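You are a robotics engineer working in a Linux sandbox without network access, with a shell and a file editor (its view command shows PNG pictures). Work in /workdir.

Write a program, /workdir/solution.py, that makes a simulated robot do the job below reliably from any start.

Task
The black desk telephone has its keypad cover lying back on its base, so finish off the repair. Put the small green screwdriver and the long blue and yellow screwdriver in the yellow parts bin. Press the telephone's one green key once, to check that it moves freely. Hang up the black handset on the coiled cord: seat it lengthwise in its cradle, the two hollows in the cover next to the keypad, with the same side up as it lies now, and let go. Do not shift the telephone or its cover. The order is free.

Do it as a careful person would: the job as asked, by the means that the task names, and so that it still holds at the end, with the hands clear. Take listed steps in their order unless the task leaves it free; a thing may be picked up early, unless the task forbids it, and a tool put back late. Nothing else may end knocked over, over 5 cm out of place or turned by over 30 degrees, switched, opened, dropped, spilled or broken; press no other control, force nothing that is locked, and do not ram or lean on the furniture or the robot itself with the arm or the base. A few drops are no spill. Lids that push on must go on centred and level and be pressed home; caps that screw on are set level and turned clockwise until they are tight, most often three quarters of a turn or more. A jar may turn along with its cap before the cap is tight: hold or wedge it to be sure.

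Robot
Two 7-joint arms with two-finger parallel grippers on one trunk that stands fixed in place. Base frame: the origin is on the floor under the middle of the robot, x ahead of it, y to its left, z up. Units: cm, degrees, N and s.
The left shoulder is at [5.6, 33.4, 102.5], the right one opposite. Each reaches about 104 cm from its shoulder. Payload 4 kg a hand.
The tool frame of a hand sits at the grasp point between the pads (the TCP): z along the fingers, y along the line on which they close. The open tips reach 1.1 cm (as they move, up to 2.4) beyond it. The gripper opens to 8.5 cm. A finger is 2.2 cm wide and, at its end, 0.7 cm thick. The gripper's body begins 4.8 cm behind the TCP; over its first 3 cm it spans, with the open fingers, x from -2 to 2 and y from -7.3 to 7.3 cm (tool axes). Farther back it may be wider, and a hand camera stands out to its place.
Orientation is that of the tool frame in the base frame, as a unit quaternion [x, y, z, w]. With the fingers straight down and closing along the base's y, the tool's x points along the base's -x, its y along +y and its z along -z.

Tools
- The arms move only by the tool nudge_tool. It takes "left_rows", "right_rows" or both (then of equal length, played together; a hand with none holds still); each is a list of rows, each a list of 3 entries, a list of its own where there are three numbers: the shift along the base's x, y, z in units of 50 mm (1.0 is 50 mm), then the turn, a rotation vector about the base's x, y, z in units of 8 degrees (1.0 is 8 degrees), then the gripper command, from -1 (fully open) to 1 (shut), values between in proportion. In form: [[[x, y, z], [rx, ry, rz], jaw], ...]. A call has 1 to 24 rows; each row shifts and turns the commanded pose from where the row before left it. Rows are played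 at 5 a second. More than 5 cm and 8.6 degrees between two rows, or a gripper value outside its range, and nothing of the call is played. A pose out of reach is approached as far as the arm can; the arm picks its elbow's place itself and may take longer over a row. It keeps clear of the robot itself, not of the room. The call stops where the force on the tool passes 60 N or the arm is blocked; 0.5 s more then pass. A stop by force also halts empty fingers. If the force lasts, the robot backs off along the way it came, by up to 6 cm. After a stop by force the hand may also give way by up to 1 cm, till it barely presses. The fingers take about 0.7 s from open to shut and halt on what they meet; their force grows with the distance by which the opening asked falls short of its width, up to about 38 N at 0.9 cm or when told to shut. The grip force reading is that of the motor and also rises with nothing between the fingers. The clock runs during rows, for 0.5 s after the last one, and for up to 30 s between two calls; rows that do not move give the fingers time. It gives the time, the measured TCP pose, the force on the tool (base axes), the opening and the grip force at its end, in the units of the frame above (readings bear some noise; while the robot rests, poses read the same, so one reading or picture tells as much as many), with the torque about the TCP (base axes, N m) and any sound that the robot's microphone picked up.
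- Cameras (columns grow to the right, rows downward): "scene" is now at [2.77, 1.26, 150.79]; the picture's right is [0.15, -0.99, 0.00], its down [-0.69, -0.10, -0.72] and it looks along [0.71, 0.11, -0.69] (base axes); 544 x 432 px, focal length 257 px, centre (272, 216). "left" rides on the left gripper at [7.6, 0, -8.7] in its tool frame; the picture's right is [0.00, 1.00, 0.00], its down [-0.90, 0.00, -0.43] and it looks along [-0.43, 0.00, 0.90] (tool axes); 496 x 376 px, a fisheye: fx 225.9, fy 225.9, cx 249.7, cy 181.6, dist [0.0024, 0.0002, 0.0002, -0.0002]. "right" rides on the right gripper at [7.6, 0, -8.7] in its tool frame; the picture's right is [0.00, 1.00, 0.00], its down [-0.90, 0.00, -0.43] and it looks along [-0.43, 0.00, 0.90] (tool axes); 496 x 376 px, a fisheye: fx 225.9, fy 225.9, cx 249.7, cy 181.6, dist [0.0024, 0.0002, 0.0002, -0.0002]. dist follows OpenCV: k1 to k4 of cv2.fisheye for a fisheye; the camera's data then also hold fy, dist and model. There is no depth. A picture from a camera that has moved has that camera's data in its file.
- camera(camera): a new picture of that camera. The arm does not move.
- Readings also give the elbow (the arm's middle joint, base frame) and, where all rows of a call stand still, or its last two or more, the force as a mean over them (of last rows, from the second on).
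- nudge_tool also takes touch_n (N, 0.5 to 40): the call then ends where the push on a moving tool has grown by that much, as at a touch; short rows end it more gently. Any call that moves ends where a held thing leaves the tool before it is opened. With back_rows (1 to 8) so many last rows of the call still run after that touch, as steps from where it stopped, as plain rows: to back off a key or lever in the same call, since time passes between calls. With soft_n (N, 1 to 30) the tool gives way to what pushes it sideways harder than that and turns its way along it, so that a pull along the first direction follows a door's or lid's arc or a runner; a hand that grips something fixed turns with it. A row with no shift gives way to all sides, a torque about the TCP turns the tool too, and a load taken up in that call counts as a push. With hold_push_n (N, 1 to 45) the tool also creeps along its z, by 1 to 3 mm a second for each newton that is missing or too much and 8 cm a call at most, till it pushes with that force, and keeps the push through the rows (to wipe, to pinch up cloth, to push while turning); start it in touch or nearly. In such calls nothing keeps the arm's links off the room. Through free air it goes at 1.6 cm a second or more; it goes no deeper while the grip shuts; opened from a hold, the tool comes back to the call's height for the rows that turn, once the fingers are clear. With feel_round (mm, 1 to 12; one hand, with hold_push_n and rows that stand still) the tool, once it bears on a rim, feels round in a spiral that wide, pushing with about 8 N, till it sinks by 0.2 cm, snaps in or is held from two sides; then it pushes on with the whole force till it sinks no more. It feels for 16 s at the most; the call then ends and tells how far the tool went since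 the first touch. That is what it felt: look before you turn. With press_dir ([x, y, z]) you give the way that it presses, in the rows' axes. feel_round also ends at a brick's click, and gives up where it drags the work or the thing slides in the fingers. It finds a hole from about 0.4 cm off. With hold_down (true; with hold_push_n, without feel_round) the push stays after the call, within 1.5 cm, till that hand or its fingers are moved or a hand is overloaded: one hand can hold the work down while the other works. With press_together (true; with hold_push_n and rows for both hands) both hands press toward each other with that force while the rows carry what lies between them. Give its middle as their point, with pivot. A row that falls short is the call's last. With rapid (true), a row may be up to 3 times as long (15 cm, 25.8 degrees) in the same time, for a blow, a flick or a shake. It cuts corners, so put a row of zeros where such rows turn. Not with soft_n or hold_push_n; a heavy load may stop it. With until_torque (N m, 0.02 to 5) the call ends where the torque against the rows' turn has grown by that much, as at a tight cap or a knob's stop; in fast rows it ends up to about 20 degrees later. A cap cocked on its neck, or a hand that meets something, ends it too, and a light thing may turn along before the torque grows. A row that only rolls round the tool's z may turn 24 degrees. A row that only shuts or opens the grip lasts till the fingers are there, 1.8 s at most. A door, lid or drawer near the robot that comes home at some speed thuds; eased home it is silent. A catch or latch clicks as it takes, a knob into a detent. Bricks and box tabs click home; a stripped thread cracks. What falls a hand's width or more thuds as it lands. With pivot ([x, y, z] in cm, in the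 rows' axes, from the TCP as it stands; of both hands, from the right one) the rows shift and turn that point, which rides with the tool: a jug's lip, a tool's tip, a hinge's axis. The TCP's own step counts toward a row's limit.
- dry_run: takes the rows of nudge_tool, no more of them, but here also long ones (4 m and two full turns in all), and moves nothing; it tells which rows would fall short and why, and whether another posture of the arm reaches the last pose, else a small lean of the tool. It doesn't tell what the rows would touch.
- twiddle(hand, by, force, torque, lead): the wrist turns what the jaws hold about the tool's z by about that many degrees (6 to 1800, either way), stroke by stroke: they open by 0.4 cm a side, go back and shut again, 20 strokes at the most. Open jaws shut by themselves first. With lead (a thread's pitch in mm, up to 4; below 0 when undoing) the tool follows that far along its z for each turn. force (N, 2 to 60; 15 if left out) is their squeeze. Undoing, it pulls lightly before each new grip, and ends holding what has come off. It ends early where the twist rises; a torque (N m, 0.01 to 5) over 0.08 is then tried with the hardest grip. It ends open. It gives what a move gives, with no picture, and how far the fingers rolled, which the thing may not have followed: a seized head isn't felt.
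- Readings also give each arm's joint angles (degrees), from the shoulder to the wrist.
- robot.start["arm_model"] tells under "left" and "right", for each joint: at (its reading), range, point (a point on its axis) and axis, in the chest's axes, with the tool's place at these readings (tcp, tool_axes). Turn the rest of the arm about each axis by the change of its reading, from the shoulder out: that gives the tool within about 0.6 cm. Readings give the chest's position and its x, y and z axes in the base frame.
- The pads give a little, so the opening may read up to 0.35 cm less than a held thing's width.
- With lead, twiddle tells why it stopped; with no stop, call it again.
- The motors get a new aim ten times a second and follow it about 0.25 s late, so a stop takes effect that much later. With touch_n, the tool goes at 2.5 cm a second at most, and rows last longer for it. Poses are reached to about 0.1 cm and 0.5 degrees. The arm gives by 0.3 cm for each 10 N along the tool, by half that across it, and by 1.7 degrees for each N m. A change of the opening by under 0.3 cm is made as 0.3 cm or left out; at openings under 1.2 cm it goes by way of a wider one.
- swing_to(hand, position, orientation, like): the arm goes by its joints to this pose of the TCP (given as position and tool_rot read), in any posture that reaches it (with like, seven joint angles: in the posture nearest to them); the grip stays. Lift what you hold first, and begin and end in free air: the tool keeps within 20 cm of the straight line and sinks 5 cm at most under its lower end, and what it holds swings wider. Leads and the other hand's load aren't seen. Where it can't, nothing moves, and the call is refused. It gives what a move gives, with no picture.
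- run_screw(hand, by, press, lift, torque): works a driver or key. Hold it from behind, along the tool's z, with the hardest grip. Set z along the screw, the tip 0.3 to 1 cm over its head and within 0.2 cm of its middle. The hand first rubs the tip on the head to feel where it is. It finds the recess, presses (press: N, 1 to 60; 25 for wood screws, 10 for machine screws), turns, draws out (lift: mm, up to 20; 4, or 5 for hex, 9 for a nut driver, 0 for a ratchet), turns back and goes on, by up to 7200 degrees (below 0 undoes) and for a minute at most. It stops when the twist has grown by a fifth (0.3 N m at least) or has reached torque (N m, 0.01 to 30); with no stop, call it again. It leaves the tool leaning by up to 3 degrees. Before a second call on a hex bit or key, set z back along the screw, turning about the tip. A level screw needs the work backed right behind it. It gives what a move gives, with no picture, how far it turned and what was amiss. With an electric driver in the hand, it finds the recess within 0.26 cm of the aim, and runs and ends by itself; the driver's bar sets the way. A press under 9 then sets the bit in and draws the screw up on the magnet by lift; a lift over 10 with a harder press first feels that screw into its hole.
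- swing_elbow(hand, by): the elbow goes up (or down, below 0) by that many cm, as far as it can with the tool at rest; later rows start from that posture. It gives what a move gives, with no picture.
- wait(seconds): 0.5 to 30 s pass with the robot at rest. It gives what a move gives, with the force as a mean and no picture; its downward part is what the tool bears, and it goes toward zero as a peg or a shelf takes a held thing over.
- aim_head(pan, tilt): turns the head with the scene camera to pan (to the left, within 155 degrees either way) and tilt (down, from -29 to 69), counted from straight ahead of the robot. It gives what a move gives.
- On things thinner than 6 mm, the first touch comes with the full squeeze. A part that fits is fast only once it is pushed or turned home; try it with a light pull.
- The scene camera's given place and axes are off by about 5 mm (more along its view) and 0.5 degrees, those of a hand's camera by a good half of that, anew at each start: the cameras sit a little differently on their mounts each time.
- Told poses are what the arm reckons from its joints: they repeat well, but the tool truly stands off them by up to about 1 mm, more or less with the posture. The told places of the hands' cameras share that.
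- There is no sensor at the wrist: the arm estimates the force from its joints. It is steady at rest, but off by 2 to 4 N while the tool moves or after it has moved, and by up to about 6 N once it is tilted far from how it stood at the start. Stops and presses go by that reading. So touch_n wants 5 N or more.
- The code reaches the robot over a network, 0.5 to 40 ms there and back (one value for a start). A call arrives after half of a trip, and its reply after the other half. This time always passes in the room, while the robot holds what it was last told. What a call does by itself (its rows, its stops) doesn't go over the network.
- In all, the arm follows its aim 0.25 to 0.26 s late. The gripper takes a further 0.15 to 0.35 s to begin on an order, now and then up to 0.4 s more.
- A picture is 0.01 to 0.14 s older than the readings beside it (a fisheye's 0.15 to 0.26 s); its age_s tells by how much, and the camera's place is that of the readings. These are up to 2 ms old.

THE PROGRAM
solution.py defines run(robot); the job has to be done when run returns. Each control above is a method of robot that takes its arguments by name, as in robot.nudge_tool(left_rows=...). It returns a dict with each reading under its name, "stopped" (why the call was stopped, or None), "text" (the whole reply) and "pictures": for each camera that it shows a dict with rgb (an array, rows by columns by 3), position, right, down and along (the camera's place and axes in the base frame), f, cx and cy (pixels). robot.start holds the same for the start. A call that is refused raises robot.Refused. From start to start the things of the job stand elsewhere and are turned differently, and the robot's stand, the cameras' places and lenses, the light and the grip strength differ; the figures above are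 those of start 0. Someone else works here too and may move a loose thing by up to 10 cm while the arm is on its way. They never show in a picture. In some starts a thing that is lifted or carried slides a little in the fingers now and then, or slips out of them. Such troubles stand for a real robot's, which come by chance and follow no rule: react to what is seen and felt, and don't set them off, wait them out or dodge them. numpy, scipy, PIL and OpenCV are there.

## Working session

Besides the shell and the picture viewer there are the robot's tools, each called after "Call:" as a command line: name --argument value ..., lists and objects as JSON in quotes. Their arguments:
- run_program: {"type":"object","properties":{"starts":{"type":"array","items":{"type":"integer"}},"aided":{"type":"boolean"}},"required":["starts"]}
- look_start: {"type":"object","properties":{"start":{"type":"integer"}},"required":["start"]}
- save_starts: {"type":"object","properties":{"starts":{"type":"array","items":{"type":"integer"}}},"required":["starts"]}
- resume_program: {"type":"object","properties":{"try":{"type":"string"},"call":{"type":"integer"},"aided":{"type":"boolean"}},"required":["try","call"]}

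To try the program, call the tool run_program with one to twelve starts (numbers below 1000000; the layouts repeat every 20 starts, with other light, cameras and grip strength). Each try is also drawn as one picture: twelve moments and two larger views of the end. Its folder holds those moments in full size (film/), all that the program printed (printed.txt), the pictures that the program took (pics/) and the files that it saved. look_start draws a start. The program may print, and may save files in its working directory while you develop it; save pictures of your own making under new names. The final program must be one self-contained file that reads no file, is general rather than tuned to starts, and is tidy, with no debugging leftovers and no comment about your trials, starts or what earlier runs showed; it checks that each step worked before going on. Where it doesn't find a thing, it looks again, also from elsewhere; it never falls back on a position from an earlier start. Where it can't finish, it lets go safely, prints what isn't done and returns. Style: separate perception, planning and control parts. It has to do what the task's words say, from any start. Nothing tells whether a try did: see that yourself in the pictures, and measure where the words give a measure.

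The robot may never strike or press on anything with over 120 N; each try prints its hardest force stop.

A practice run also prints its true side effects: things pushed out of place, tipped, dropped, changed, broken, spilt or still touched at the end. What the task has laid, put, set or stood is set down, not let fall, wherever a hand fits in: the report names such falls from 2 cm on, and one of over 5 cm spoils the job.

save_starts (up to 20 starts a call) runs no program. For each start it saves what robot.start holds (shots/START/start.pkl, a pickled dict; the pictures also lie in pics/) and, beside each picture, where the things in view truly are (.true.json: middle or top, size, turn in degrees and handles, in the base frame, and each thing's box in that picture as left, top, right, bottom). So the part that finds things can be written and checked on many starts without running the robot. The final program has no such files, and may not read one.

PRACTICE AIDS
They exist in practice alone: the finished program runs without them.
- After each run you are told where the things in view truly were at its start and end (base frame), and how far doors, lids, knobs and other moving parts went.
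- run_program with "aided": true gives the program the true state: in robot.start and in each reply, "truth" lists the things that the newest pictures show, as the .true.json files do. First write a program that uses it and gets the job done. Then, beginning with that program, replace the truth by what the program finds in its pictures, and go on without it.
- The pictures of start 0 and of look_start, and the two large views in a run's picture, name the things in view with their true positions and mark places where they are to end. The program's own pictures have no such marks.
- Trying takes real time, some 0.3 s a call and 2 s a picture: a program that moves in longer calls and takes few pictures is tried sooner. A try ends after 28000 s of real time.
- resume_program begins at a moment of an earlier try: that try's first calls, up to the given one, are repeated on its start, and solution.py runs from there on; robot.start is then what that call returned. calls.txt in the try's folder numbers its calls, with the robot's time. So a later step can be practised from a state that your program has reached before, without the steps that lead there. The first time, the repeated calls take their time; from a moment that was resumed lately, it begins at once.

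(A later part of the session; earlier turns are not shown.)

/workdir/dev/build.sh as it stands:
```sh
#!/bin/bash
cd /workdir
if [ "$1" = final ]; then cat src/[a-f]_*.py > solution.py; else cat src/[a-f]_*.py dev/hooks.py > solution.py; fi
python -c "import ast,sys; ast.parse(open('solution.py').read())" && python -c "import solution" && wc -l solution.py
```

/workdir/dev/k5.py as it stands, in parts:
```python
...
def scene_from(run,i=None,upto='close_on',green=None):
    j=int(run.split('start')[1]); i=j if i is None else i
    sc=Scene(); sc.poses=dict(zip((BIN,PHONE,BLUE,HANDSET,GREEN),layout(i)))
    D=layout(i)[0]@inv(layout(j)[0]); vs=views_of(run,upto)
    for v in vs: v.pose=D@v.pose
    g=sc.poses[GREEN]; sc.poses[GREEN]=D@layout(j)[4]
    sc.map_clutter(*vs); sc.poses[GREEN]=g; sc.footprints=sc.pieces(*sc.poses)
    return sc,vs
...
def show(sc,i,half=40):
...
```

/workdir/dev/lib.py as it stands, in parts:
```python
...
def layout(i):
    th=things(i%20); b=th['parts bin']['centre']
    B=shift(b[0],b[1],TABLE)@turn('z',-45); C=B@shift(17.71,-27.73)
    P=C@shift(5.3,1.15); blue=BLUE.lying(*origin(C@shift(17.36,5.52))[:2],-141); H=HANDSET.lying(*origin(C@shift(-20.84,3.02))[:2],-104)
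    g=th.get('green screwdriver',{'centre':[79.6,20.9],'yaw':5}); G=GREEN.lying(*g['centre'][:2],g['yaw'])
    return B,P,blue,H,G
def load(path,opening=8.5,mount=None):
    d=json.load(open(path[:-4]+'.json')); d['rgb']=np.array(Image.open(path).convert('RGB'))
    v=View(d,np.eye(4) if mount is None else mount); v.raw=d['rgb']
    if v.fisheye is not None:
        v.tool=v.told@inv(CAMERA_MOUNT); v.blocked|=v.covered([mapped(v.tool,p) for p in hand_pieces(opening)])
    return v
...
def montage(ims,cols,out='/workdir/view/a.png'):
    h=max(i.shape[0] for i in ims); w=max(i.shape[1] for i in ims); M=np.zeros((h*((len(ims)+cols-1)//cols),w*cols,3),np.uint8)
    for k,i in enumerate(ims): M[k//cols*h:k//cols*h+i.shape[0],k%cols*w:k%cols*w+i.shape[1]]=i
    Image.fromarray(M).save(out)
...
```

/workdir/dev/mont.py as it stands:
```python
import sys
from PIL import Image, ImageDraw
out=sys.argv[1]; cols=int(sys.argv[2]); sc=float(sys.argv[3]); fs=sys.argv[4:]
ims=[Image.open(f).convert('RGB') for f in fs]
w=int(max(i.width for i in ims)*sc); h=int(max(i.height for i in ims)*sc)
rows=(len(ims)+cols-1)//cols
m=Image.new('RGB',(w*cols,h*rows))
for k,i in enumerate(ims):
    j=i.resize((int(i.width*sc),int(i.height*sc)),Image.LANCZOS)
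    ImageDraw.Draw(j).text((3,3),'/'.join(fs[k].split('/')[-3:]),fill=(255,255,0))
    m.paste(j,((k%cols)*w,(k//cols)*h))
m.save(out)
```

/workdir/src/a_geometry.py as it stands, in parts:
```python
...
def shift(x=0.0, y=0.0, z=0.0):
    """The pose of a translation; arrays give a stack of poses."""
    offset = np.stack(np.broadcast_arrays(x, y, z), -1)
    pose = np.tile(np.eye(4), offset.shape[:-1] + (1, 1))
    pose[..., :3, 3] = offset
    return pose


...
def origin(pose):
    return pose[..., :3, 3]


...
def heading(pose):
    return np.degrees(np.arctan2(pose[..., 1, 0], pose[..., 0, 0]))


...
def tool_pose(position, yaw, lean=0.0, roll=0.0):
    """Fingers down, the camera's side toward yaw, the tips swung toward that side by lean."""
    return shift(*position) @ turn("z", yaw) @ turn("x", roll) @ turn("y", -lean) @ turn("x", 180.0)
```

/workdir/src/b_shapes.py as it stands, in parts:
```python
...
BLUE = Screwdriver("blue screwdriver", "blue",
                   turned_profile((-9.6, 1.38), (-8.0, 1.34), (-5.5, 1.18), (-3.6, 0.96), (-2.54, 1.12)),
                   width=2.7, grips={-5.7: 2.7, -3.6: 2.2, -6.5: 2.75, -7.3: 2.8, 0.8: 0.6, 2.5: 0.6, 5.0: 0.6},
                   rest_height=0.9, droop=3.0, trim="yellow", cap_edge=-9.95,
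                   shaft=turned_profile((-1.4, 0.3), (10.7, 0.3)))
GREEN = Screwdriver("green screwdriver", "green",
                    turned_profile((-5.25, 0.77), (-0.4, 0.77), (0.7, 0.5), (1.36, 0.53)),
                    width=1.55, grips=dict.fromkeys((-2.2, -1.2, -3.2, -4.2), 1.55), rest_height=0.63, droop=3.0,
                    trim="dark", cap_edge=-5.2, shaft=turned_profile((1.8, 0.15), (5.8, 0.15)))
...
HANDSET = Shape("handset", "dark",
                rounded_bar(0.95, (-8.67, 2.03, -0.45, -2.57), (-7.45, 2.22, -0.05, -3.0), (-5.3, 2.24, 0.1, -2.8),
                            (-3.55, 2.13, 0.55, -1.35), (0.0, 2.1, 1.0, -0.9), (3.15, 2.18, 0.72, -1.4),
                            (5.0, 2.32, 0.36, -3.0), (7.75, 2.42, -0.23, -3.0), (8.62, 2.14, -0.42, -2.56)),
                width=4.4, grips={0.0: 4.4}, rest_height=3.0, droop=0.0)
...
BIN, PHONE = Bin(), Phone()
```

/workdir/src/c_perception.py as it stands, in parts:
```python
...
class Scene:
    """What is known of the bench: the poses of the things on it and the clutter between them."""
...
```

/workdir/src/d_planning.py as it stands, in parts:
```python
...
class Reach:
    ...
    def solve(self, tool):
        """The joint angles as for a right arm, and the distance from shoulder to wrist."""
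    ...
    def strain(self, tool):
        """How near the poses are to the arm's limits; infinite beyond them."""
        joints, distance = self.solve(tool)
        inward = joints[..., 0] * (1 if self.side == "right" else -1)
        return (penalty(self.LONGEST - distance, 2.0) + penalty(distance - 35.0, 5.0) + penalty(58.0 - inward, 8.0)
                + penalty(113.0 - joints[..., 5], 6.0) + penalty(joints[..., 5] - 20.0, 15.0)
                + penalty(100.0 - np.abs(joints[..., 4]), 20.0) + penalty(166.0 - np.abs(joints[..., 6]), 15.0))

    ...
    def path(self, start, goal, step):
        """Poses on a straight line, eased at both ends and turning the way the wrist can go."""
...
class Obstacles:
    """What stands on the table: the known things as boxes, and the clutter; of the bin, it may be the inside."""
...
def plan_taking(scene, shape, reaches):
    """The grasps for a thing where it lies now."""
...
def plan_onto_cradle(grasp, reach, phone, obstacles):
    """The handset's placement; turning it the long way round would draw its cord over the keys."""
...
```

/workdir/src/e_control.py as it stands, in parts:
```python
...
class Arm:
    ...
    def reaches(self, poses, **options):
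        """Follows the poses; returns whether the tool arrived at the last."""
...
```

```bash
cd /workdir; grep -n "hang_up" runs/021_start37/log.txt; awk '/> hang_up/{f=1} f' runs/021_start37/log.txt | cut -c1-220 | head -120
```

```text
285:> hang_up
> hang_up
  > pick_up handset function
    > hover_over handset function
      > find handset
        #142 swing_to L t=342 at [41.01, 8.78, 95.41] F [0.7, -1.6, 1.7] w 8.53 j3 -4
        #144 camera left
          locate handset (40.70 7.09 78.00|yaw -104.6 pitch -0.0)
          locate parts bin (60.77 22.74 75.00|yaw -45.0 pitch -0.0)
          locate blue screwdriver (60.71 22.79 76.20|yaw 10.1 pitch 3.0)
          locate green screwdriver (58.15 18.24 75.93|yaw -178.0 pitch 3.0)
      > calibrate left
      #145 swing_to L t=354 at [40.8, 7.37, 95.48] F [1.7, 0.0, 0.2] w 8.53 j3 0
      > refine left handset Grasp('left', 0.0, 180, -24) open 6.0 cost 6.05 tool (40.77 7.37 78.65|yaw 75.4 pitch 24.0)
        #147 camera left
          locate handset (40.73 7.15 78.00|yaw -105.0 pitch -0.0)
          locate parts bin None
      < refine Grasp('left', 0.0, 180, -24) open 7.0 cost 0.53 tool (40.76 7.44 78.65|yaw 73.3 pitch 23.9)
      #148 nudge_tool L t=360 rows 3 at [40.79, 7.38, 95.49] F [1.6, 0.0, 0.1] w 7.05 j3 0
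      #149 nudge_tool L t=362 rows 5 at [40.77, 7.52, 86.61] F [-0.3, -1.9, -0.5] w 7.05 j3 -4
      > refine left handset Grasp('left', 0.0, 180, -24) open 7.0 cost 0.53 tool (40.76 7.44 78.65|yaw 73.3 pitch 23.9)
        #151 camera left
          locate handset (40.81 6.95 78.00|yaw -104.2 pitch -0.0)
          locate parts bin None
      < refine Grasp('left', 0.0, 180, -24) open 7.0 cost 0.54 tool (40.84 7.24 78.65|yaw 74.1 pitch 23.9)
      #152 nudge_tool L t=366 rows 1 at [40.79, 7.28, 86.62] F [-0.1, -0.5, 0.4] w 7.05 j3 -4
    < hover_over Grasp('left', 0.0, 180, -24) open 7.0 cost 0.54 tool (40.84 7.24 78.65|yaw 74.1 pitch 23.9)
    > close_on handset Grasp('left', 0.0, 180, -24) open 7.0 cost 0.54 tool (40.84 7.24 78.65|yaw 74.1 pitch 23.9)
      > feel_toward (40.82 7.01 78.13|yaw 74.1 pitch 23.9)
        #153 nudge_tool L t=372 rows 23 at [40.84, 7.03, 78.19] F [0.6, -0.8, 0.3] w 7.05 j3 -11
      < feel_toward 0.07
      #155 camera left
      #156 nudge_tool L t=374 rows 1 at [40.81, 7.22, 78.64] F [-0.3, -0.1, -0.7] w 7.05 j3 -11
      #157 nudge_tool L t=376 rows 3 at [40.84, 7.2, 78.67] F [-0.1, 0.4, -0.9] w 4.45 j3 -11 | telep [0.5, -0.1, 1.6] span 4.0
    < close_on True
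    #158 nudge_tool L t=378 rows 7 at [40.85, 7.27, 86.66] F [0.8, 0.2, -1.5] w 4.45 j3 -3 | telep [0.5, 0.0, 1.6] span 4.0
    > look_at_load
      #160 camera left
        fit_held [0.5s] told (40.82 6.98 85.98|yaw -104.2 pitch -0.2) fitted (40.93 6.97 85.98|yaw -104.6 pitch -0.2) rel (-0.02 0.10 0.00|yaw -0.4 pitch 0.0) fit 0.94
    < look_at_load View
  > carry (45.34 -2.59 89.41|yaw -136.5 pitch 28.9)
    #161 nudge_tool L t=384 rows 18 at [42.3, 4.06, 89.44] F [0.3, -2.7, -0.4] w 4.45 j3 -5 | telep [0.5, -0.1, 1.8] span 11.5
    #162 nudge_tool L t=388 rows 18 at [44.37, -0.4, 88.77] F [0.3, -2.0, -0.3] w 4.45 j3 -16 | telep [0.5, -0.0, 1.8] span 7.7
    #163 nudge_tool L t=391 rows 13 at [45.37, -2.59, 89.38] F [-0.1, -3.1, -1.1] w 4.45 j3 -21 | telep [0.5, -0.0, 1.8] span 7.2
    #164 swing_elbow L t=392 at [45.38, -2.49, 89.38] F [0.4, -2.2, -0.6] w 4.45 j3 -15 | telep [0.5, -0.0, 1.8] span 7.1
  > look_at_load
    #166 camera left
      fit_held [0.6s] told (45.51 -2.15 88.75|yaw 45.2 pitch -5.5) fitted (45.44 -2.19 88.74|yaw 46.0 pitch -5.5) rel (-0.07 0.02 0.00|yaw 0.8 pitch -0.0) fit 0.97
  < look_at_load View
  > measure_keypad left View
      phone (57.97 -12.79 75.00|yaw -44.9 pitch -0.0) keys 11 {'left': [-0.05, -0.1, 0.51, 0.03, 0.1, -0.19], 'right': [0.06, -0.19, -0.22, -0.16, 0.08, -0.11]}
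  < measure_keypad True
  > carry (53.16 -10.35 89.42|yaw -137.2 pitch 28.9)
    #167 nudge_tool L t=396 rows 6 at [53.13, -10.29, 89.32] F [0.3, -2.2, -1.2] w 4.45 j3 -14 | telep [0.4, -0.0, 1.7] span 7.1
  > seat_handset (53.16 -10.35 81.42|yaw -137.2 pitch 28.9)
    > feel_toward (53.16 -10.35 83.42|yaw -137.2 pitch 28.9)
      #168 nudge_tool L t=400 rows 16 at [53.17, -10.27, 83.38] F [-0.6, -2.8, 0.4] w 4.45 j3 -13 | telep [0.5, -0.0, 1.8] span 7.1
    < feel_toward 0.09
    > press (53.16 -10.35 81.42|yaw -137.2 pitch 28.9) [0.0, 0.0, -1.0] array(15,) 6.00
      #169 nudge_tool L t=401 rows 3 at [53.18, -10.27, 83.02] F [-0.8, -2.5, 0.7] w 4.45 j3 -13 | telep [0.5, -0.0, 1.7] span 7.1
      #170 nudge_tool L t=402 rows 3 at [53.17, -10.25, 82.81] F [-1.1, -3.6, 0.3] w 4.45 j3 -13 | telep [0.5, -0.0, 1.7] span 7.1
      #171 nudge_tool L t=403 rows 3 at [53.17, -10.24, 82.59] F [-0.4, -4.3, 2.0] w 4.45 j3 -13 | telep [0.5, -0.0, 1.8] span 7.1
      #172 nudge_tool L t=404 rows 3 at [53.17, -10.27, 82.4] F [0.8, -3.8, 2.4] w 4.45 j3 -13 | telep [0.4, -0.1, 1.7] span 7.1
      #173 nudge_tool L t=405 rows 3 at [53.15, -10.3, 82.31] F [-0.2, -3.5, 4.8] w 4.45 j3 -13 | telep [0.4, -0.0, 1.7] span 7.2
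      #174 nudge_tool L t=406 rows 3 at [53.15, -10.34, 82.18] F [-0.3, -4.1, 5.9] w 4.45 j3 -13 | telep [0.5, -0.1, 1.8] span 7.4
      #175 nudge_tool L t=407 rows 3 at [53.15, -10.39, 82.13] F [-0.5, -3.9, 7.4] w 4.45 j3 -13 | telep [0.5, -0.0, 1.7] span 7.4
    < press False
    #176 nudge_tool L t=410 rows 3 at [53.09, -10.42, 82.2] F [1.1, -3.4, 1.5] w 6.03 j3 -13
    #177 nudge_tool L t=412 rows 3 at [53.09, -10.43, 82.21] F [1.1, -3.6, 1.5] w 4.45 j3 -13 | telep [0.6, -0.0, 1.8] span 7.7
  < seat_handset False
  #178 nudge_tool L t=414 rows 7 at [53.22, -10.31, 89.38] F [0.1, -3.9, -1.1] w 4.45 j3 -13 | telep [0.5, -0.1, 1.8] span 7.5
  > carry (45.38 -2.58 89.42|yaw -137.2 pitch 28.9)
    #179 nudge_tool L t=415 rows 6 at [45.37, -2.51, 89.45] F [0.9, -3.7, -1.2] w 4.45 j3 -14 | telep [0.5, -0.1, 1.7] span 7.6
  > look_at_load
    #181 camera left
      fit_held [0.5s] told (45.43 -2.19 88.79|yaw 45.3 pitch -5.2) fitted (45.39 -2.18 88.79|yaw 45.3 pitch -5.2) rel (-0.02 0.03 0.00|yaw 0.0 pitch -0.0) fit 0.95
  < look_at_load View
  > measure_keypad left View
      phone (57.97 -12.79 75.00|yaw -45.0 pitch -0.0) keys 12 {'left': [-0.07, -0.09, 0.51, 0.05, 0.13, -0.2], 'right': [0.07, -0.18, -0.22, -0.15, 0.08, -0.1]}
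  < measure_keypad True
  > carry (53.21 -10.36 89.42|yaw -137.2 pitch 28.9)
    #182 nudge_tool L t=419 rows 6 at [53.17, -10.31, 89.34] F [0.2, -2.0, -1.6] w 4.45 j3 -13 | telep [0.5, -0.1, 1.7] span 7.5
  > seat_handset (53.21 -10.36 81.42|yaw -137.2 pitch 28.9)
    > feel_toward (53.21 -10.36 83.42|yaw -137.2 pitch 28.9)
      #183 nudge_tool L t=422 rows 16 at [53.22, -10.26, 83.38] F [0.4, -3.0, 1.1] w 4.45 j3 -12 | telep [0.5, -0.1, 1.8] span 7.6
    < feel_toward 0.11
    > press (53.21 -10.36 81.42|yaw -137.2 pitch 28.9) [0.0, 0.0, -1.0] array(15,) 6.00
      #184 nudge_tool L t=424 rows 3 at [53.17, -10.29, 82.99] F [0.9, -2.8, 0.1] w 4.45 j3 -12 | telep [0.6, -0.1, 1.7] span 7.5
      #185 nudge_tool L t=425 rows 3 at [53.21, -10.3, 82.79] F [1.0, -2.8, -0.2] w 4.45 j3 -12 | telep [0.6, -0.0, 1.7] span 7.5
      #186 nudge_tool L t=426 rows 3 at [53.2, -10.31, 82.61] F [1.0, -2.5, -0.2] w 4.45 j3 -12 | telep [0.5, -0.1, 1.8] span 7.5
      #187 nudge_tool L t=427 rows 3 at [53.23, -10.33, 82.42] F [0.2, -3.3, 1.3] w 4.45 j3 -12 | telep [0.5, -0.1, 1.8] span 7.5
      #188 nudge_tool L t=428 rows 3 at [53.18, -10.32, 82.3] F [-0.8, -3.0, 4.1] w 4.45 j3 -12 heard: click | telep [0.6, -0.1, 1.8] span 7.6
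      #189 nudge_tool L t=429 rows 3 at [53.18, -10.35, 82.26] F [-0.8, -2.2, 5.2] w 4.45 j3 -12 | telep [0.5, -0.1, 1.8] span 7.6
    < press True
    #190 nudge_tool L t=431 rows 3 at [53.17, -10.35, 82.29] F [0.1, -3.5, 2.3] w 6.01 j3 -12
  < seat_handset True
  > let_go
    #191 nudge_tool L t=434 rows 12 at [53.2, -10.3, 95.75] F [-1.2, -4.0, 0.6] w 6.01 j3 -12
    #192 nudge_tool L t=436 rows 3 at [53.19, -10.28, 95.8] F [-0.8, -4.2, 0.8] w 8.53 j3 -12
  > check_cradle
    #193 swing_to L t=440 at [55.31, -15.47, 95.59] F [-0.3, -2.2, 0.2] w 8.53 j3 -1
    #195 camera left
#196 swing_to L t=445 at [25.99, 26.04, 117.99] F [0.4, -1.6, 0.6] w 8.53 j3 1
```

```bash
cd /workdir; python dev/mont.py view/m.png 3 1.0 runs/022_start37/pics/{196,200,204,208,212,216}_scene.png; ls runs/021_start37/pics | tail -12; cat dev/k1.py; cat dev/k5.py | head -50
```

```text
183_left.json
183_left.png
187_left.json
187_left.png
193_left.json
193_left.png
199_left.json
199_left.png
215_left.json
215_left.png
231_left.json
231_left.png
from lib import *
import re
def pic(run,call):
    n=0
    for l in open(f'/workdir/runs/{run}/calls.txt'):
        m=re.match(r'\s*(\d+)',l)
        if m and 'camera' in l.split()[:4]:
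            if int(m.group(1))==call: break
            n+=1
    fs=[f for f in sorted(glob.glob(f'/workdir/runs/{run}/pics/*.png')) if not os.path.basename(f).startswith('000')]
    return fs[n]
def P(x,y,z,yaw,pitch): return shift(x,y,z)@turn('z',yaw)@turn('y',pitch)
if __name__=='__main__':
    ims=[]
    for call,sh,w,told,fit in [(67,BLUE,2.79,P(73.13,-7.59,83.95,-140.6,3.2),P(73.23,-7.62,84.92,-139.6,-3.2)),(96,BLUE,2.67,P(67.79,14.83,83.88,-179.1,2.8),P(68.03,14.85,84.44,-179.6,3.3)),
        (140,GREEN,1.53,P(78.71,26.36,83.69,36.3,3.1),P(77.39,25.38,86.57,36.4,-39.2)),(198,GREEN,1.53,P(78.64,26.43,83.53,36.2,2.8),P(78.62,26.35,83.53,36.2,2.8))]:
        v=load(pic('017_start21',call),w)
        a=fit_outline(v,sh,told,AS_TAKEN)
        print(call,agreement(v,sh,told),agreement(v,sh,a),agreement(v,sh,fit),unevenness(v,sh,a),unevenness(v,sh,fit))
        ims.append(draw(v,[(sh,a)],[silhouette(v,sh,a)],2.0)[180:752,280:720])
    montage(ims,4)
from k4 import *
from plantest import reaches,RS
def scene_from(run,i=None,upto='close_on',green=None):
    j=int(run.split('start')[1]); i=j if i is None else i
    sc=Scene(); sc.poses=dict(zip((BIN,PHONE,BLUE,HANDSET,GREEN),layout(i)))
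    D=layout(i)[0]@inv(layout(j)[0]); vs=views_of(run,upto)
    for v in vs: v.pose=D@v.pose
    g=sc.poses[GREEN]; sc.poses[GREEN]=D@layout(j)[4]
    sc.map_clutter(*vs); sc.poses[GREEN]=g; sc.footprints=sc.pieces(*sc.poses)
    return sc,vs
def slab_gap(i,g):
    fr,slab=phone_slab(i)
    pts=np.vstack([mapped(shift(z=z)@g.entering(g.opening),dense(g.opening)) for z in np.arange(0,6,0.5)]+[mapped(g.tool,dense(g.width))])
    b=np.abs(mapped(inv(slab),pts))-(8.5,3.95,0.55)
    return (norm(np.maximum(b,0),axis=-1)+np.minimum(b.max(-1),0)).min()
def dense(o): return np.vstack([mirrored(along_line(finger_outline(o),0.3)),mirrored(along_line(finger_outline(o),0.3)*(0,1,1)),hand_points(o)])
def show(sc,i,half=40):
    c=sc.clutter; top=((c.gaps==0)*(c.levels-TABLE)[:,None,None]).max(0)
    im=cv2.applyColorMap(np.uint8(top/5.5*255),cv2.COLORMAP_JET)[...,::-1].copy(); im[(top==0)]=(90,90,90); im[c.open[0]&(top==0)]=255
    im=cv2.resize(im,None,fx=3,fy=3,interpolation=cv2.INTER_NEAREST)
    px=lambda p: np.int32((c.index(np.asarray(p))[:0:-1].T+0.5)*3)
    cv2.polylines(im,[px(mapped(phone_slab(i)[1],[(-8.5,-3.95,0),(8.5,-3.95,0),(8.5,3.95,0),(-8.5,3.95,0)]))],True,(0,0,0),1)
    for p in sc.pieces(*sc.poses): cv2.polylines(im,[cv2.convexHull(px(p))],True,(255,0,255),1)
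    m=px([origin(sc.poses[PHONE])])[0]; h=int(half/c.CELL*3)
    im=np.pad(im,((h,h),(h,h),(0,0)))[m[1]:m[1]+2*h,m[0]:m[0]+2*h]
    return im[::-1]
if __name__=='__main__':
    ims=[]
    for run in sys.argv[1:]:
        t=time.time(); sc,vs=scene_from(run); print(run,len(vs),time.time()-t); ims.append(show(sc,int(run.split('start')[1])))
    montage(ims,2)
```

View /workdir/view/m.png

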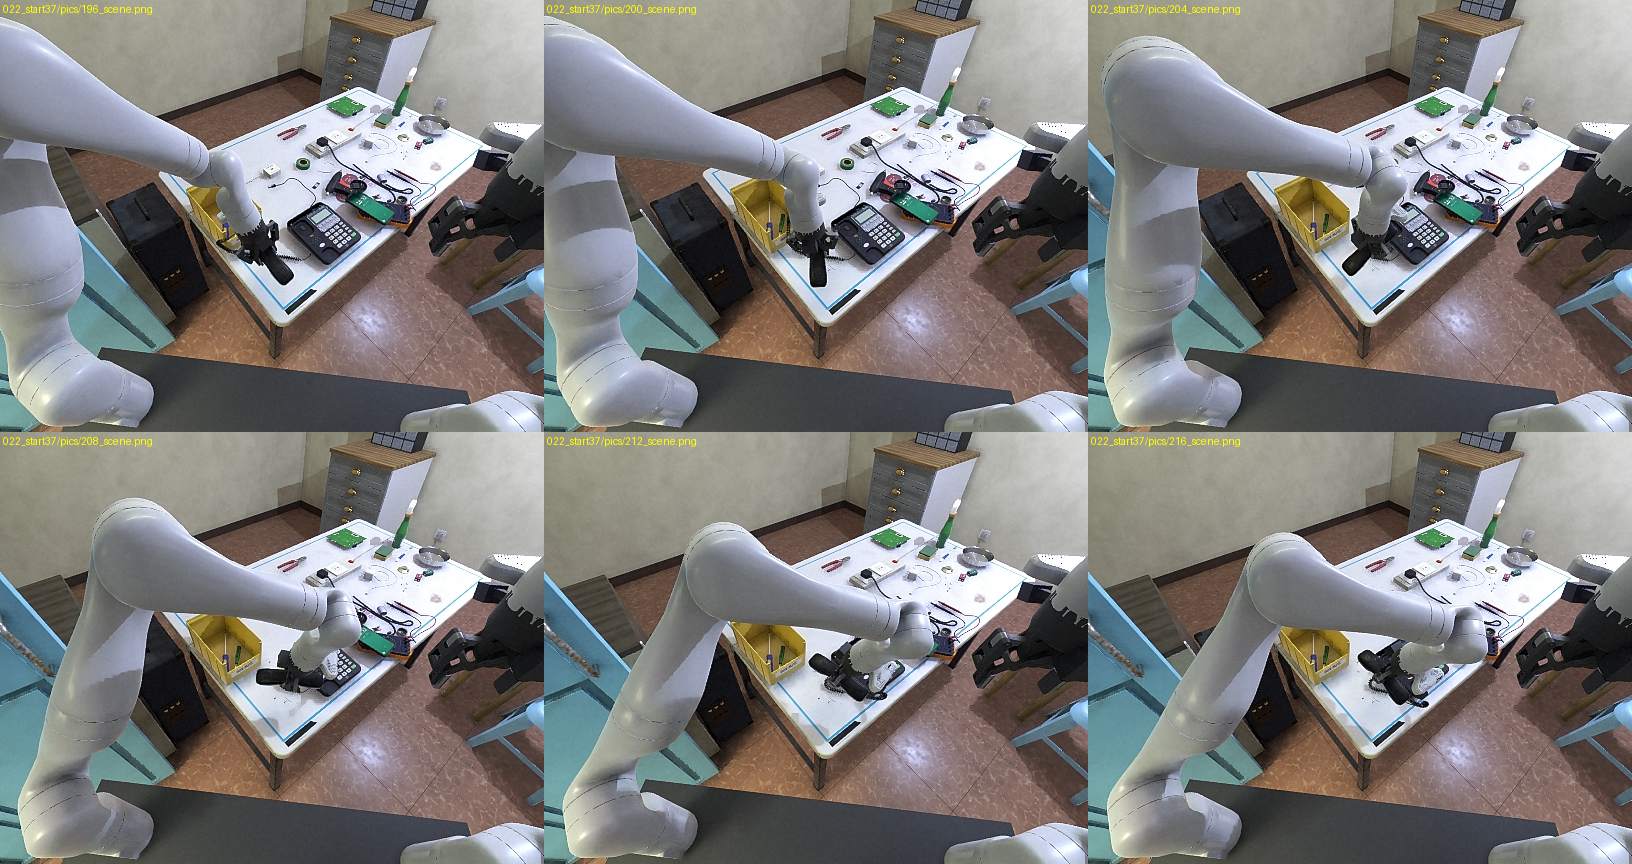

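```bash
cd /workdir/dev; ./build.sh; cat plantest3.py; cat k4.py; cat lib.py | head -80
```

```text
1900 solution.py
from k5 import *
RUNS=['019_start20','019_start24','019_start30','019_start39']
def rodgap(sc,shape,g,pl,other):
    a=mapped(pl.thing,shape.rod[:,:3]); c=mapped(sc.poses[other],other.rod[:,:3]); r=other.rod[:,3]
    tips=mapped(pl.tool,mirrored(finger_outline(g.width+RELEASE_GAP)[1:2]))
    return (norm(a[:,None,:2]-c[:,:2],axis=-1)-r-shape.rod[:,3:]).min(), (norm(tips[:,None,:2]-c[:,:2],axis=-1)-r).min()
order=(BLUE,GREEN) if sys.argv[1]=='b' else (GREEN,BLUE)
for i in (map(int,sys.argv[2:]) if sys.argv[2:] else range(20)):
    sc,_=scene_from(RUNS[i%4],i); B=sc.poses[BIN]; s='%2d'%i
    for shape in order:
        cache={}
        def tobin(g):
            if g.style not in cache: cache[g.style]=plan_into_bin(sc,shape,g,reaches[g.side])
            return cache[g.style].cost
        gs=plan_taking(sc,shape,RS); g,tot=choose_grasp(gs,lambda g:min(tobin(g),3)); sc.poses.pop(shape)
        if g is None: s+='   NO GRASP'; continue
        s+=' || %s %s %.1f+%.1f'%(shape.name[0],str(g.style).replace("'","").replace(' ',''),g.cost,tobin(g))
        if tobin(g)>3.5:
            cache={}; ob=Obstacles(sc); ch=lambda ly: choose_grasp(plan_grasps(shape,ly,RS,ob,PLAIN_FIT),tobin)
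            pl=plan_onto_table(sc,shape,g,reaches[g.side],lambda ly:ch(ly)[1])
            if pl.tool is None: s+='   NO RELAY'; continue
            g,tot=ch(pl.thing); loc=inv(B)@pl.thing; s+=' relay %.1f %s %d %s %.1f+%.1f'%(pl.cost,origin(loc)[:2].round(),round(heading(loc)),str(g.style).replace("'","").replace(' ',''),g.cost,tobin(g))
        pl=cache[g.style]; loc=inv(B)@pl.thing; s+=' bin %s %d'%(origin(loc)[:2].round(),round(heading(loc)))
        if shape is order[1] and sc.in_bin(order[0]): s+=' gaps %.1f %.1f'%rodgap(sc,shape,g,pl,order[0])
        sc.lay(shape,pl.thing)
    print(s,flush=True)
from k1 import *
import ast
def views_of(run,upto='close_on'):
    d='/workdir/runs/'+run; f=d+'/log.txt' if os.path.exists(d+'/log.txt') else d+'/printed.txt'
    L=open(f).read().splitlines(); w={'L':8.5,'R':8.5}; out=[]; mounts={}
    for l in L:
        if '> '+upto in l: break
        m=re.search(r'#(\d+) nudge_tool (.) .* w ([\d.]+)',l)
        if m: w[m.group(2)]=float(m.group(3))
        m=re.search(r'#(\d+) camera (left|right)',l)
        if m: out.append((int(m.group(1)),m.group(2),w[m.group(2)[0].upper()]))
        if 'keys' in l and '{' in l: mounts=ast.literal_eval(l[l.index('{'):])
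    return [load(pic(run,c),o,twist(np.array(mounts[s]))) for c,s,o in out]
def phone_slab(i):
    b=layout(i)[2]; fr=shift(*origin(b)[:2],TABLE)@turn('z',heading(b))
    return fr, fr@shift(6.0,8.5,4.45)@turn('z',11)
if __name__=='__main__':
  ims=[]
  for run in sys.argv[1:]:
    i=int(run.split('start')[1]); vs=views_of(run); fr,slab=phone_slab(i); B,Pn,bl,H,G=layout(i)
    cell=0.25; levels=np.arange(0.5,5.6,0.5)
    grid=np.stack([plane_grid(fr@shift(-2,3,h),16,cell) for h in levels])
    lo=np.full(grid.shape,9.0); hi=np.zeros(grid.shape); bare=np.zeros(grid.shape[:-1],int); n=bare*0
    for v in vs:
        v=v.without(pieces_of(BIN,B)); g=grid.reshape(-1,grid.shape[-2],3)
        ok=v.shown(g).reshape(bare.shape)
        col=np.stack([v.sample(np.sqrt(v.rgb[...,k].clip(0,1)),g) for k in range(3)],-1).reshape(grid.shape)
        white=morphed(v.mask('white'),cv2.MORPH_OPEN,2)
        bare+=ok&(v.sample(white,g).reshape(bare.shape)>0.99); n+=ok
        lo[ok]=np.minimum(lo,col)[ok]; hi[ok]=np.maximum(hi,col)[ok]
    for occ in (bare==0,(bare==0)&((hi-lo).max(-1)<0.3),(bare==0)&((hi-lo).max(-1)<0.4)):
        top=(occ*levels[:,None,None]).max(0)
        im=cv2.applyColorMap(np.uint8(top/5.5*255),cv2.COLORMAP_JET)[...,::-1]; im=cv2.resize(im,None,fx=3,fy=3,interpolation=cv2.INTER_NEAREST).copy()
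        pts=mapped(inv(fr@shift(-18,-13))@slab,[(-8.5,-3.95,0),(8.5,-3.95,0),(8.5,3.95,0),(-8.5,3.95,0)])[:,:2]/cell*3
        cv2.polylines(im,[np.int32(pts)],True,(255,255,255),1); ims.append(im[::-1])
    v=vs[-3]; g=plane_grid(fr@shift(-2,3,1.0),16,cell/3); ims.append(np.uint8(np.stack([v.sample(v.raw[...,k],g) for k in range(3)],-1))[::-1])
    print(run,len(vs))
  montage(ims,4)
import sys, json, time, glob, os
sys.path.insert(0,'/workdir/dev')
from PIL import Image
for _f in ('a_geometry','b_shapes','c_perception','d_planning'):
    exec(compile(open(f'/workdir/src/{_f}.py').read(),_f,'exec'))
from layouts import things
np.set_printoptions(precision=2,suppress=True,linewidth=190)
def layout(i):
    th=things(i%20); b=th['parts bin']['centre']
    B=shift(b[0],b[1],TABLE)@turn('z',-45); C=B@shift(17.71,-27.73)
    P=C@shift(5.3,1.15); blue=BLUE.lying(*origin(C@shift(17.36,5.52))[:2],-141); H=HANDSET.lying(*origin(C@shift(-20.84,3.02))[:2],-104)
    g=th.get('green screwdriver',{'centre':[79.6,20.9],'yaw':5}); G=GREEN.lying(*g['centre'][:2],g['yaw'])
    return B,P,blue,H,G
def load(path,opening=8.5,mount=None):
    d=json.load(open(path[:-4]+'.json')); d['rgb']=np.array(Image.open(path).convert('RGB'))
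    v=View(d,np.eye(4) if mount is None else mount); v.raw=d['rgb']
    if v.fisheye is not None:
        v.tool=v.told@inv(CAMERA_MOUNT); v.blocked|=v.covered([mapped(v.tool,p) for p in hand_pieces(opening)])
    return v
def draw(v,items=(),masks=(),scale=1.0):
    im=cv2.resize(v.raw,None,fx=scale,fy=scale,interpolation=cv2.INTER_CUBIC); im=(255*(im/255.)**0.75).astype(np.uint8)
    def outline(m,c):
        m=cv2.resize(m.astype(np.uint8),im.shape[1::-1],interpolation=cv2.INTER_NEAREST); im[(m>0)&(cv2.erode(m,np.ones((3,3)))==0)]=c
    outline(v.blocked,(255,0,255))
    for m in masks: outline(m,(0,255,255))
    for solid,pose in items:
        if pose is None: continue
        px=v.pixels.reshape(-1,2); k=close_by(v,solid,pose,px,2.5); m=np.zeros(len(px),bool); m[k]=solid.gaps(pose,v.eye,v.rays(px[k]))<0; outline(m.reshape(v.blocked.shape),(255,0,0))
    return im
def montage(ims,cols,out='/workdir/view/a.png'):
    h=max(i.shape[0] for i in ims); w=max(i.shape[1] for i in ims); M=np.zeros((h*((len(ims)+cols-1)//cols),w*cols,3),np.uint8)
    for k,i in enumerate(ims): M[k//cols*h:k//cols*h+i.shape[0],k%cols*w:k%cols*w+i.shape[1]]=i
    Image.fromarray(M).save(out)
def err(p,t):
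    if p is None: return 'None'
    d=inv(t)@p; return '(%.2f %.2f %.2f|%.1f)'%(*origin(d),heading(d))
```

```bash
cd /workdir/dev; cat > n1.py <<'EOF'
from k5 import *
# handset grasps in every layout, without clutter
for i in range(20):
    sc=Scene(); sc.poses=dict(zip((BIN,PHONE,BLUE,HANDSET,GREEN),layout(i))); del sc.poses[BLUE],sc.poses[GREEN]
    gs=plan_taking(sc,HANDSET,RS); ob=Obstacles(sc,HANDSET)
    rows=[]
    for g in gs:
        pl=plan_onto_cradle(g,reaches[g.side],sc.poses[PHONE],ob); rows.append((g.cost+pl.cost,g.cost,g.style,g.opening))
    rows.sort(key=lambda r:r[0])
    print(i,origin(sc.poses[PHONE])[:2].round(),' | '.join('%.1f(%.1f) %s %d %d o%.0f'%(r[0],r[1],r[2][0][0],r[2][2],r[2][3],r[3]) for r in rows[:4]))
EOF
python n1.py; python - <<'EOF'
import sys; sys.path.insert(0,'/workdir/dev')
from k5 import *
ims=[]
for run in ['021_start37','021_start33','021_start41','021_start40']:
    sc,vs=scene_from(run,upto='hang_up'); ims.append(show(sc,int(run.split('start')[1]),34))
montage(ims,2)
EOF
```

```text
0 [69. -2.] 0.6(0.1) l 0 18 o7 | 0.8(0.1) l 0 12 o7 | 0.9(0.3) l 0 24 o7 | 1.1(0.4) l 0 30 o7
1 [61. -2.] 0.6(0.1) l 0 18 o7 | 0.9(0.3) l 0 24 o7 | 1.1(0.4) l 0 30 o7 | 1.4(0.6) l 0 36 o7
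2 [54. -9.] 2.0(0.1) l 0 6 o7 | 11.6(0.3) l 180 -18 o7 | 12.0(0.1) l 180 -6 o7 | 13.2(1.9) l 180 -24 o6
3 [ 65. -20.] 0.9(0.1) r 0 12 o7 | 1.1(0.0) r 0 6 o7 | 1.3(0.2) r 0 18 o7 | 1.6(0.0) r 0 0 o7
4 [65.  1.] 0.6(0.1) l 0 18 o7 | 0.8(0.1) l 0 12 o7 | 0.9(0.3) l 0 24 o7 | 1.1(0.4) l 0 30 o7
5 [61. -9.] 0.6(0.1) l 0 18 o7 | 0.9(0.3) l 0 24 o7 | 1.2(0.0) l 0 6 o7 | 1.3(0.4) l 0 30 o7
6 [ 58. -13.] 1.4(0.2) l 0 18 o7 | 1.4(0.1) l 0 12 o7 | 1.6(0.0) l 0 0 o7 | 1.9(0.0) l 0 6 o7
7 [65.  1.] 0.6(0.1) l 0 18 o7 | 0.8(0.1) l 0 12 o7 | 0.9(0.3) l 0 24 o7 | 1.1(0.4) l 0 30 o7
8 [54. -9.] 2.0(0.1) l 0 6 o7 | 11.6(0.3) l 180 -18 o7 | 12.0(0.1) l 180 -6 o7 | 13.2(1.9) l 180 -24 o6
9 [ 61. -16.] 0.8(0.1) l 0 18 o7 | 0.8(0.1) l 0 12 o7 | 1.2(0.0) r 0 6 o7 | 1.2(0.0) l 0 6 o7
10 [69. -9.] 0.6(0.1) l 0 18 o7 | 0.8(0.1) l 0 12 o7 | 0.8(0.1) r 0 12 o7 | 0.9(0.3) l 0 24 o7
11 [ 54. -16.] 1.6(0.0) l 0 0 o7 | 1.9(0.1) l 0 12 o7 | 2.0(0.0) l 0 6 o7 | 2.6(0.0) r 0 6 o7
12 [ 58. -13.] 1.4(0.2) l 0 18 o7 | 1.4(0.1) l 0 12 o7 | 1.6(0.0) l 0 0 o7 | 1.9(0.0) l 0 6 o7
13 [61. -9.] 0.6(0.1) l 0 18 o7 | 0.9(0.3) l 0 24 o7 | 1.2(0.0) l 0 6 o7 | 1.3(0.4) l 0 30 o7
14 [ 58. -13.] 1.4(0.2) l 0 18 o7 | 1.4(0.1) l 0 12 o7 | 1.6(0.0) l 0 0 o7 | 1.9(0.0) l 0 6 o7
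15 [65. -6.] 0.6(0.1) l 0 18 o7 | 0.8(0.1) l 0 12 o7 | 0.9(0.3) l 0 24 o7 | 1.1(0.4) l 0 30 o7
16 [61. -9.] 0.6(0.1) l 0 18 o7 | 0.9(0.3) l 0 24 o7 | 1.2(0.0) l 0 6 o7 | 1.3(0.4) l 0 30 o7
17 [ 58. -13.] 1.4(0.2) l 0 18 o7 | 1.4(0.1) l 0 12 o7 | 1.6(0.0) l 0 0 o7 | 1.9(0.0) l 0 6 o7
18 [54. -9.] 2.0(0.1) l 0 6 o7 | 11.6(0.3) l 180 -18 o7 | 12.0(0.1) l 180 -6 o7 | 13.2(1.9) l 180 -24 o6
19 [61. -2.] 0.6(0.1) l 0 18 o7 | 0.9(0.3) l 0 24 o7 | 1.1(0.4) l 0 30 o7 | 1.4(0.6) l 0 36 o7
```

View /workdir/view/a.png

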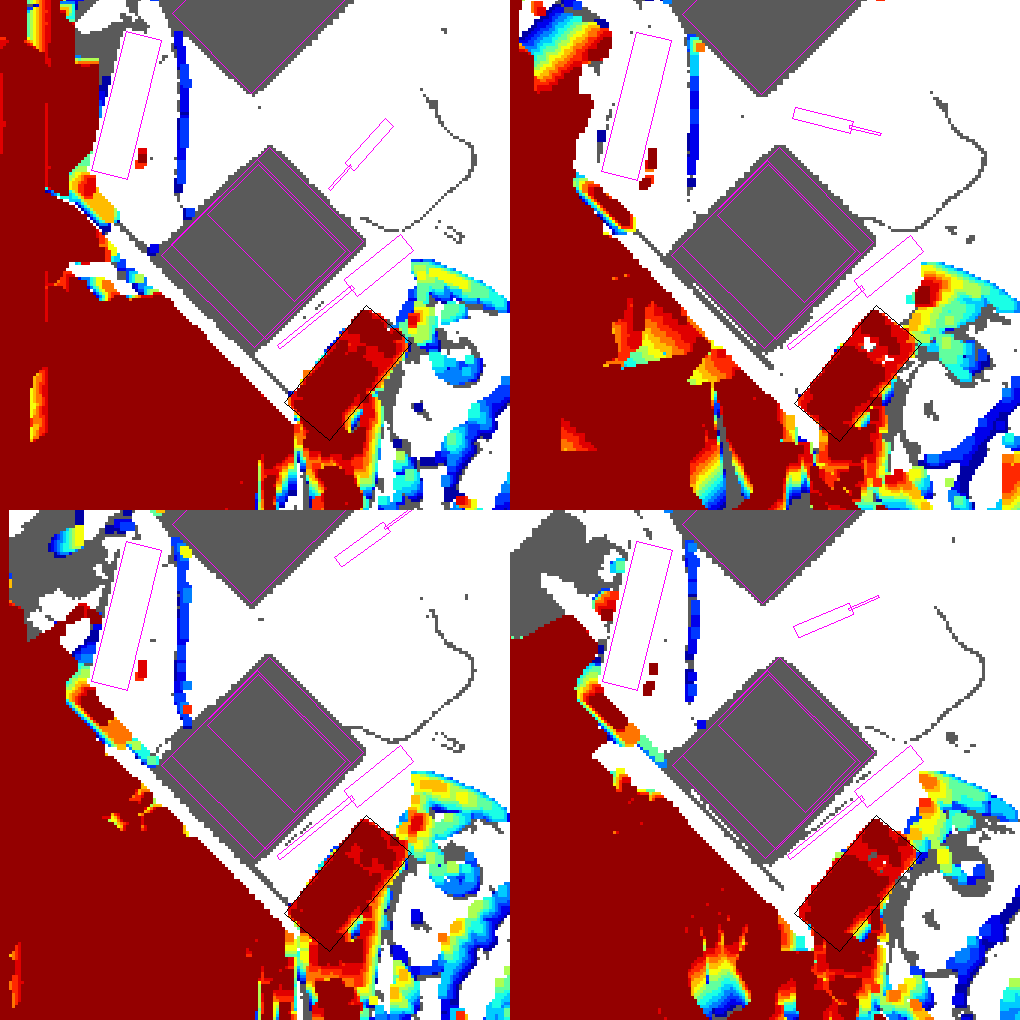

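```bash
cd /workdir/dev; cat > n2.py <<'EOF'
from k5 import *
for i in (2,11):
    sc=Scene(); sc.poses=dict(zip((BIN,PHONE,BLUE,HANDSET,GREEN),layout(i))); del sc.poses[BLUE],sc.poses[GREEN]
    H=sc.poses[HANDSET]; print('handset',origin(H))
    for side in ('left','right'):
      R=reaches[side]
      for lean in range(-42,43,12):
        t=tool_pose(origin(H)+(0,0,0.6),heading(H),lean); hold=inv(t)@H; e=sc.poses[PHONE]@PHONE.CRADLE@inv(hold)
        s=''
        for p in (t,shift(z=8)@t,shift(z=8)@e,e):
            j,d=R.solve(p); s+=' | d%.0f j1 %.0f j5 %.0f j6 %.0f j7 %.0f s%.1f'%(d,j[0],j[4],j[5],j[6],R.strain(p))
        print(side[0],lean,s)
EOF
python n2.py; python -c "
import pickle; s=pickle.load(open('/workdir/shots/0/start.pkl','rb')); print(s['arm_model']['left']['range'])"
```

```text
handset [37.21 10.54 78.  ]
l -42  | d50 j1 -58 j5 -31 j6 68 j7 -24 sinf | d50 j1 -58 j5 -30 j6 76 j7 -29 sinf | d64 j1 -25 j5 35 j6 82 j7 60 s0.0 | d63 j1 -25 j5 36 j6 74 j7 54 s0.0
l -30  | d47 j1 -54 j5 -28 j6 55 j7 -29 s0.2 | d48 j1 -54 j5 -25 j6 66 j7 -35 s0.2 | d63 j1 -30 j5 25 j6 75 j7 67 s0.0 | d61 j1 -30 j5 26 j6 66 j7 62 s0.0
l -18  | d43 j1 -48 j5 -22 j6 43 j7 -39 s0.0 | d45 j1 -48 j5 -18 j6 55 j7 -44 s0.0 | d62 j1 -36 j5 14 j6 70 j7 76 s0.0 | d60 j1 -36 j5 15 j6 60 j7 73 s0.0
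l -6  | d40 j1 -40 j5 -10 j6 32 j7 -55 s0.0 | d42 j1 -40 j5 -8 j6 46 j7 -59 s0.0 | d62 j1 -42 j5 1 j6 68 j7 86 s0.0 | d60 j1 -42 j5 1 j6 57 j7 86 s0.0
l 6  | d38 j1 -31 j5 13 j6 25 j7 -85 s0.6 | d40 j1 -31 j5 9 j6 40 j7 -80 s0.0 | d61 j1 -48 j5 -12 j6 68 j7 98 s0.0 | d60 j1 -48 j5 -13 j6 58 j7 100 s0.0
l 18  | d36 j1 -21 j5 43 j6 27 j7 -122 s0.8 | d38 j1 -21 j5 29 j6 39 j7 -106 s0.1 | d61 j1 -54 j5 -24 j6 71 j7 108 s0.2 | d60 j1 -54 j5 -26 j6 62 j7 113 s0.2
l 30  | d36 j1 -12 j5 61 j6 35 j7 -148 s0.7 | d37 j1 -12 j5 46 j6 44 j7 -130 s0.3 | d62 j1 -59 j5 -35 j6 76 j7 117 sinf | d61 j1 -59 j5 -37 j6 68 j7 123 sinf
l 42  | d36 j1 -4 j5 67 j6 45 j7 -163 s1.2 | d37 j1 -4 j5 57 j6 52 j7 -147 s0.4 | d63 j1 -64 j5 -44 j6 82 j7 124 sinf | d62 j1 -64 j5 -46 j6 76 j7 130 sinf
r -42  | d35 j1 42 j5 -138 j6 34 j7 -10 sinf | d36 j1 42 j5 -118 j6 25 j7 -33 sinf | d70 j1 35 j5 7 j6 116 j7 11 sinf | d69 j1 35 j5 6 j6 107 j7 10 s0.0
r -30  | d40 j1 46 j5 -105 j6 15 j7 -48 sinf | d41 j1 46 j5 -58 j6 17 j7 -97 sinf | d65 j1 34 j5 5 j6 96 j7 10 s0.0 | d64 j1 34 j5 5 j6 87 j7 10 s0.0
r -18  | d45 j1 50 j5 -25 j6 19 j7 -131 sinf | d47 j1 50 j5 -16 j6 30 j7 -141 s0.1 | d60 j1 33 j5 3 j6 78 j7 11 s0.0 | d58 j1 33 j5 3 j6 67 j7 11 s0.0
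r -6  | d51 j1 53 j5 -4 j6 37 j7 -154 s0.2 | d53 j1 53 j5 -3 j6 48 j7 -155 s0.2 | d55 j1 31 j5 0 j6 60 j7 13 s0.0 | d52 j1 31 j5 0 j6 48 j7 13 s0.0
r 6  | d57 j1 56 j5 3 j6 56 j7 -161 s0.9 | d59 j1 56 j5 2 j6 66 j7 -161 s0.9 | d48 j1 29 j5 -4 j6 41 j7 19 s0.0 | d46 j1 29 j5 -6 j6 29 j7 21 s0.2
r 18  | d63 j1 58 j5 6 j6 75 j7 -164 s1.6 | d64 j1 58 j5 6 j6 85 j7 -163 s1.5 | d42 j1 27 j5 -18 j6 23 j7 34 s0.7 | d40 j1 27 j5 -42 j6 10 j7 59 sinf
r 30  | d68 j1 59 j5 8 j6 96 j7 -164 sinf | d69 j1 59 j5 9 j6 105 j7 -163 sinf | d36 j1 24 j5 -90 j6 12 j7 108 sinf | d34 j1 24 j5 -142 j6 19 j7 161 sinf
r 42  | d73 j1 60 j5 13 j6 124 j7 -161 sinf | d74 j1 60 j5 15 j6 135 j7 -157 sinf | d31 j1 21 j5 -143 j6 30 j7 164 sinf | d29 j1 21 j5 -155 j6 45 j7 178 sinf
handset [37.21  3.54 78.  ]
l -42  | d56 j1 -62 j5 -27 j6 77 j7 -27 sinf | d57 j1 -62 j5 -27 j6 84 j7 -31 sinf | d67 j1 -30 j5 36 j6 84 j7 67 s0.0 | d66 j1 -30 j5 37 j6 76 j7 62 s0.0
l -30  | d52 j1 -58 j5 -24 j6 64 j7 -31 sinf | d53 j1 -58 j5 -22 j6 73 j7 -35 sinf | d66 j1 -35 j5 25 j6 79 j7 74 s0.0 | d65 j1 -35 j5 26 j6 70 j7 70 s0.0
l -18  | d49 j1 -53 j5 -18 j6 51 j7 -38 s0.2 | d50 j1 -53 j5 -16 j6 62 j7 -42 s0.2 | d66 j1 -41 j5 13 j6 76 j7 82 s0.0 | d65 j1 -41 j5 14 j6 66 j7 80 s0.0
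l -6  | d45 j1 -47 j5 -8 j6 39 j7 -51 s0.0 | d47 j1 -47 j5 -6 j6 51 j7 -53 s0.0 | d66 j1 -46 j5 1 j6 76 j7 91 s0.0 | d65 j1 -46 j5 1 j6 65 j7 91 s0.0
l 6  | d42 j1 -39 j5 11 j6 29 j7 -74 s0.2 | d44 j1 -39 j5 8 j6 42 j7 -70 s0.0 | d67 j1 -52 j5 -11 j6 77 j7 100 s0.1 | d65 j1 -52 j5 -12 j6 67 j7 102 s0.1
l 18  | d40 j1 -31 j5 41 j6 27 j7 -110 s0.3 | d41 j1 -31 j5 29 j6 38 j7 -95 s0.0 | d67 j1 -58 j5 -23 j6 81 j7 107 s0.9 | d66 j1 -58 j5 -24 j6 72 j7 111 s0.9
l 30  | d38 j1 -22 j5 65 j6 33 j7 -141 s0.2 | d39 j1 -22 j5 49 j6 41 j7 -122 s0.0 | d68 j1 -62 j5 -33 j6 87 j7 113 sinf | d67 j1 -62 j5 -34 j6 79 j7 118 sinf
l 42  | d37 j1 -14 j5 76 j6 44 j7 -160 s0.6 | d38 j1 -14 j5 64 j6 48 j7 -143 s0.1 | d69 j1 -66 j5 -43 j6 93 j7 117 sinf | d68 j1 -66 j5 -43 j6 87 j7 122 sinf
r -42  | d31 j1 32 j5 -133 j6 40 j7 -4 sinf | d32 j1 32 j5 -114 j6 31 j7 -27 sinf | d66 j1 30 j5 9 j6 106 j7 15 s0.0 | d66 j1 30 j5 9 j6 98 j7 13 s0.0
r -30  | d35 j1 38 j5 -114 j6 20 j7 -31 sinf | d37 j1 38 j5 -70 j6 19 j7 -77 sinf | d62 j1 29 j5 7 j6 90 j7 15 s0.0 | d61 j1 29 j5 7 j6 80 j7 14 s0.0
r -18  | d40 j1 43 j5 -40 j6 15 j7 -110 sinf | d42 j1 43 j5 -22 j6 27 j7 -129 s0.3 | d57 j1 27 j5 4 j6 73 j7 17 s0.0 | d55 j1 27 j5 5 j6 62 j7 16 s0.0
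r -6  | d46 j1 48 j5 -6 j6 31 j7 -147 s0.1 | d48 j1 48 j5 -4 j6 43 j7 -149 s0.0 | d51 j1 24 j5 0 j6 56 j7 20 s0.0 | d49 j1 24 j5 1 j6 44 j7 20 s0.0
r 6  | d51 j1 51 j5 3 j6 48 j7 -157 s0.2 | d53 j1 51 j5 3 j6 59 j7 -157 s0.2 | d46 j1 21 j5 -7 j6 39 j7 29 s0.0 | d43 j1 21 j5 -10 j6 26 j7 32 s0.3
r 18  | d57 j1 54 j5 7 j6 66 j7 -162 s0.7 | d58 j1 54 j5 7 j6 76 j7 -160 s0.6 | d40 j1 17 j5 -28 j6 23 j7 51 s0.6 | d37 j1 17 j5 -60 j6 12 j7 86 sinf
r 30  | d62 j1 56 j5 10 j6 84 j7 -163 s1.2 | d63 j1 56 j5 10 j6 92 j7 -162 s1.1 | d34 j1 13 j5 -88 j6 18 j7 115 sinf | d32 j1 13 j5 -130 j6 24 j7 160 sinf
r 42  | d67 j1 57 j5 13 j6 102 j7 -163 s1.5 | d68 j1 57 j5 13 j6 109 j7 -162 s1.5 | d29 j1 7 j5 -127 j6 34 j7 161 sinf | d28 j1 7 j5 -142 j6 47 j7 -180 sinf
[[-175.0, 175.0], [-126.0, 126.0], [-175.0, 175.0], [2.0, 145.0], [-175.0, 175.0], [-117.0, 117.0], [-175.0, 175.0]]
```

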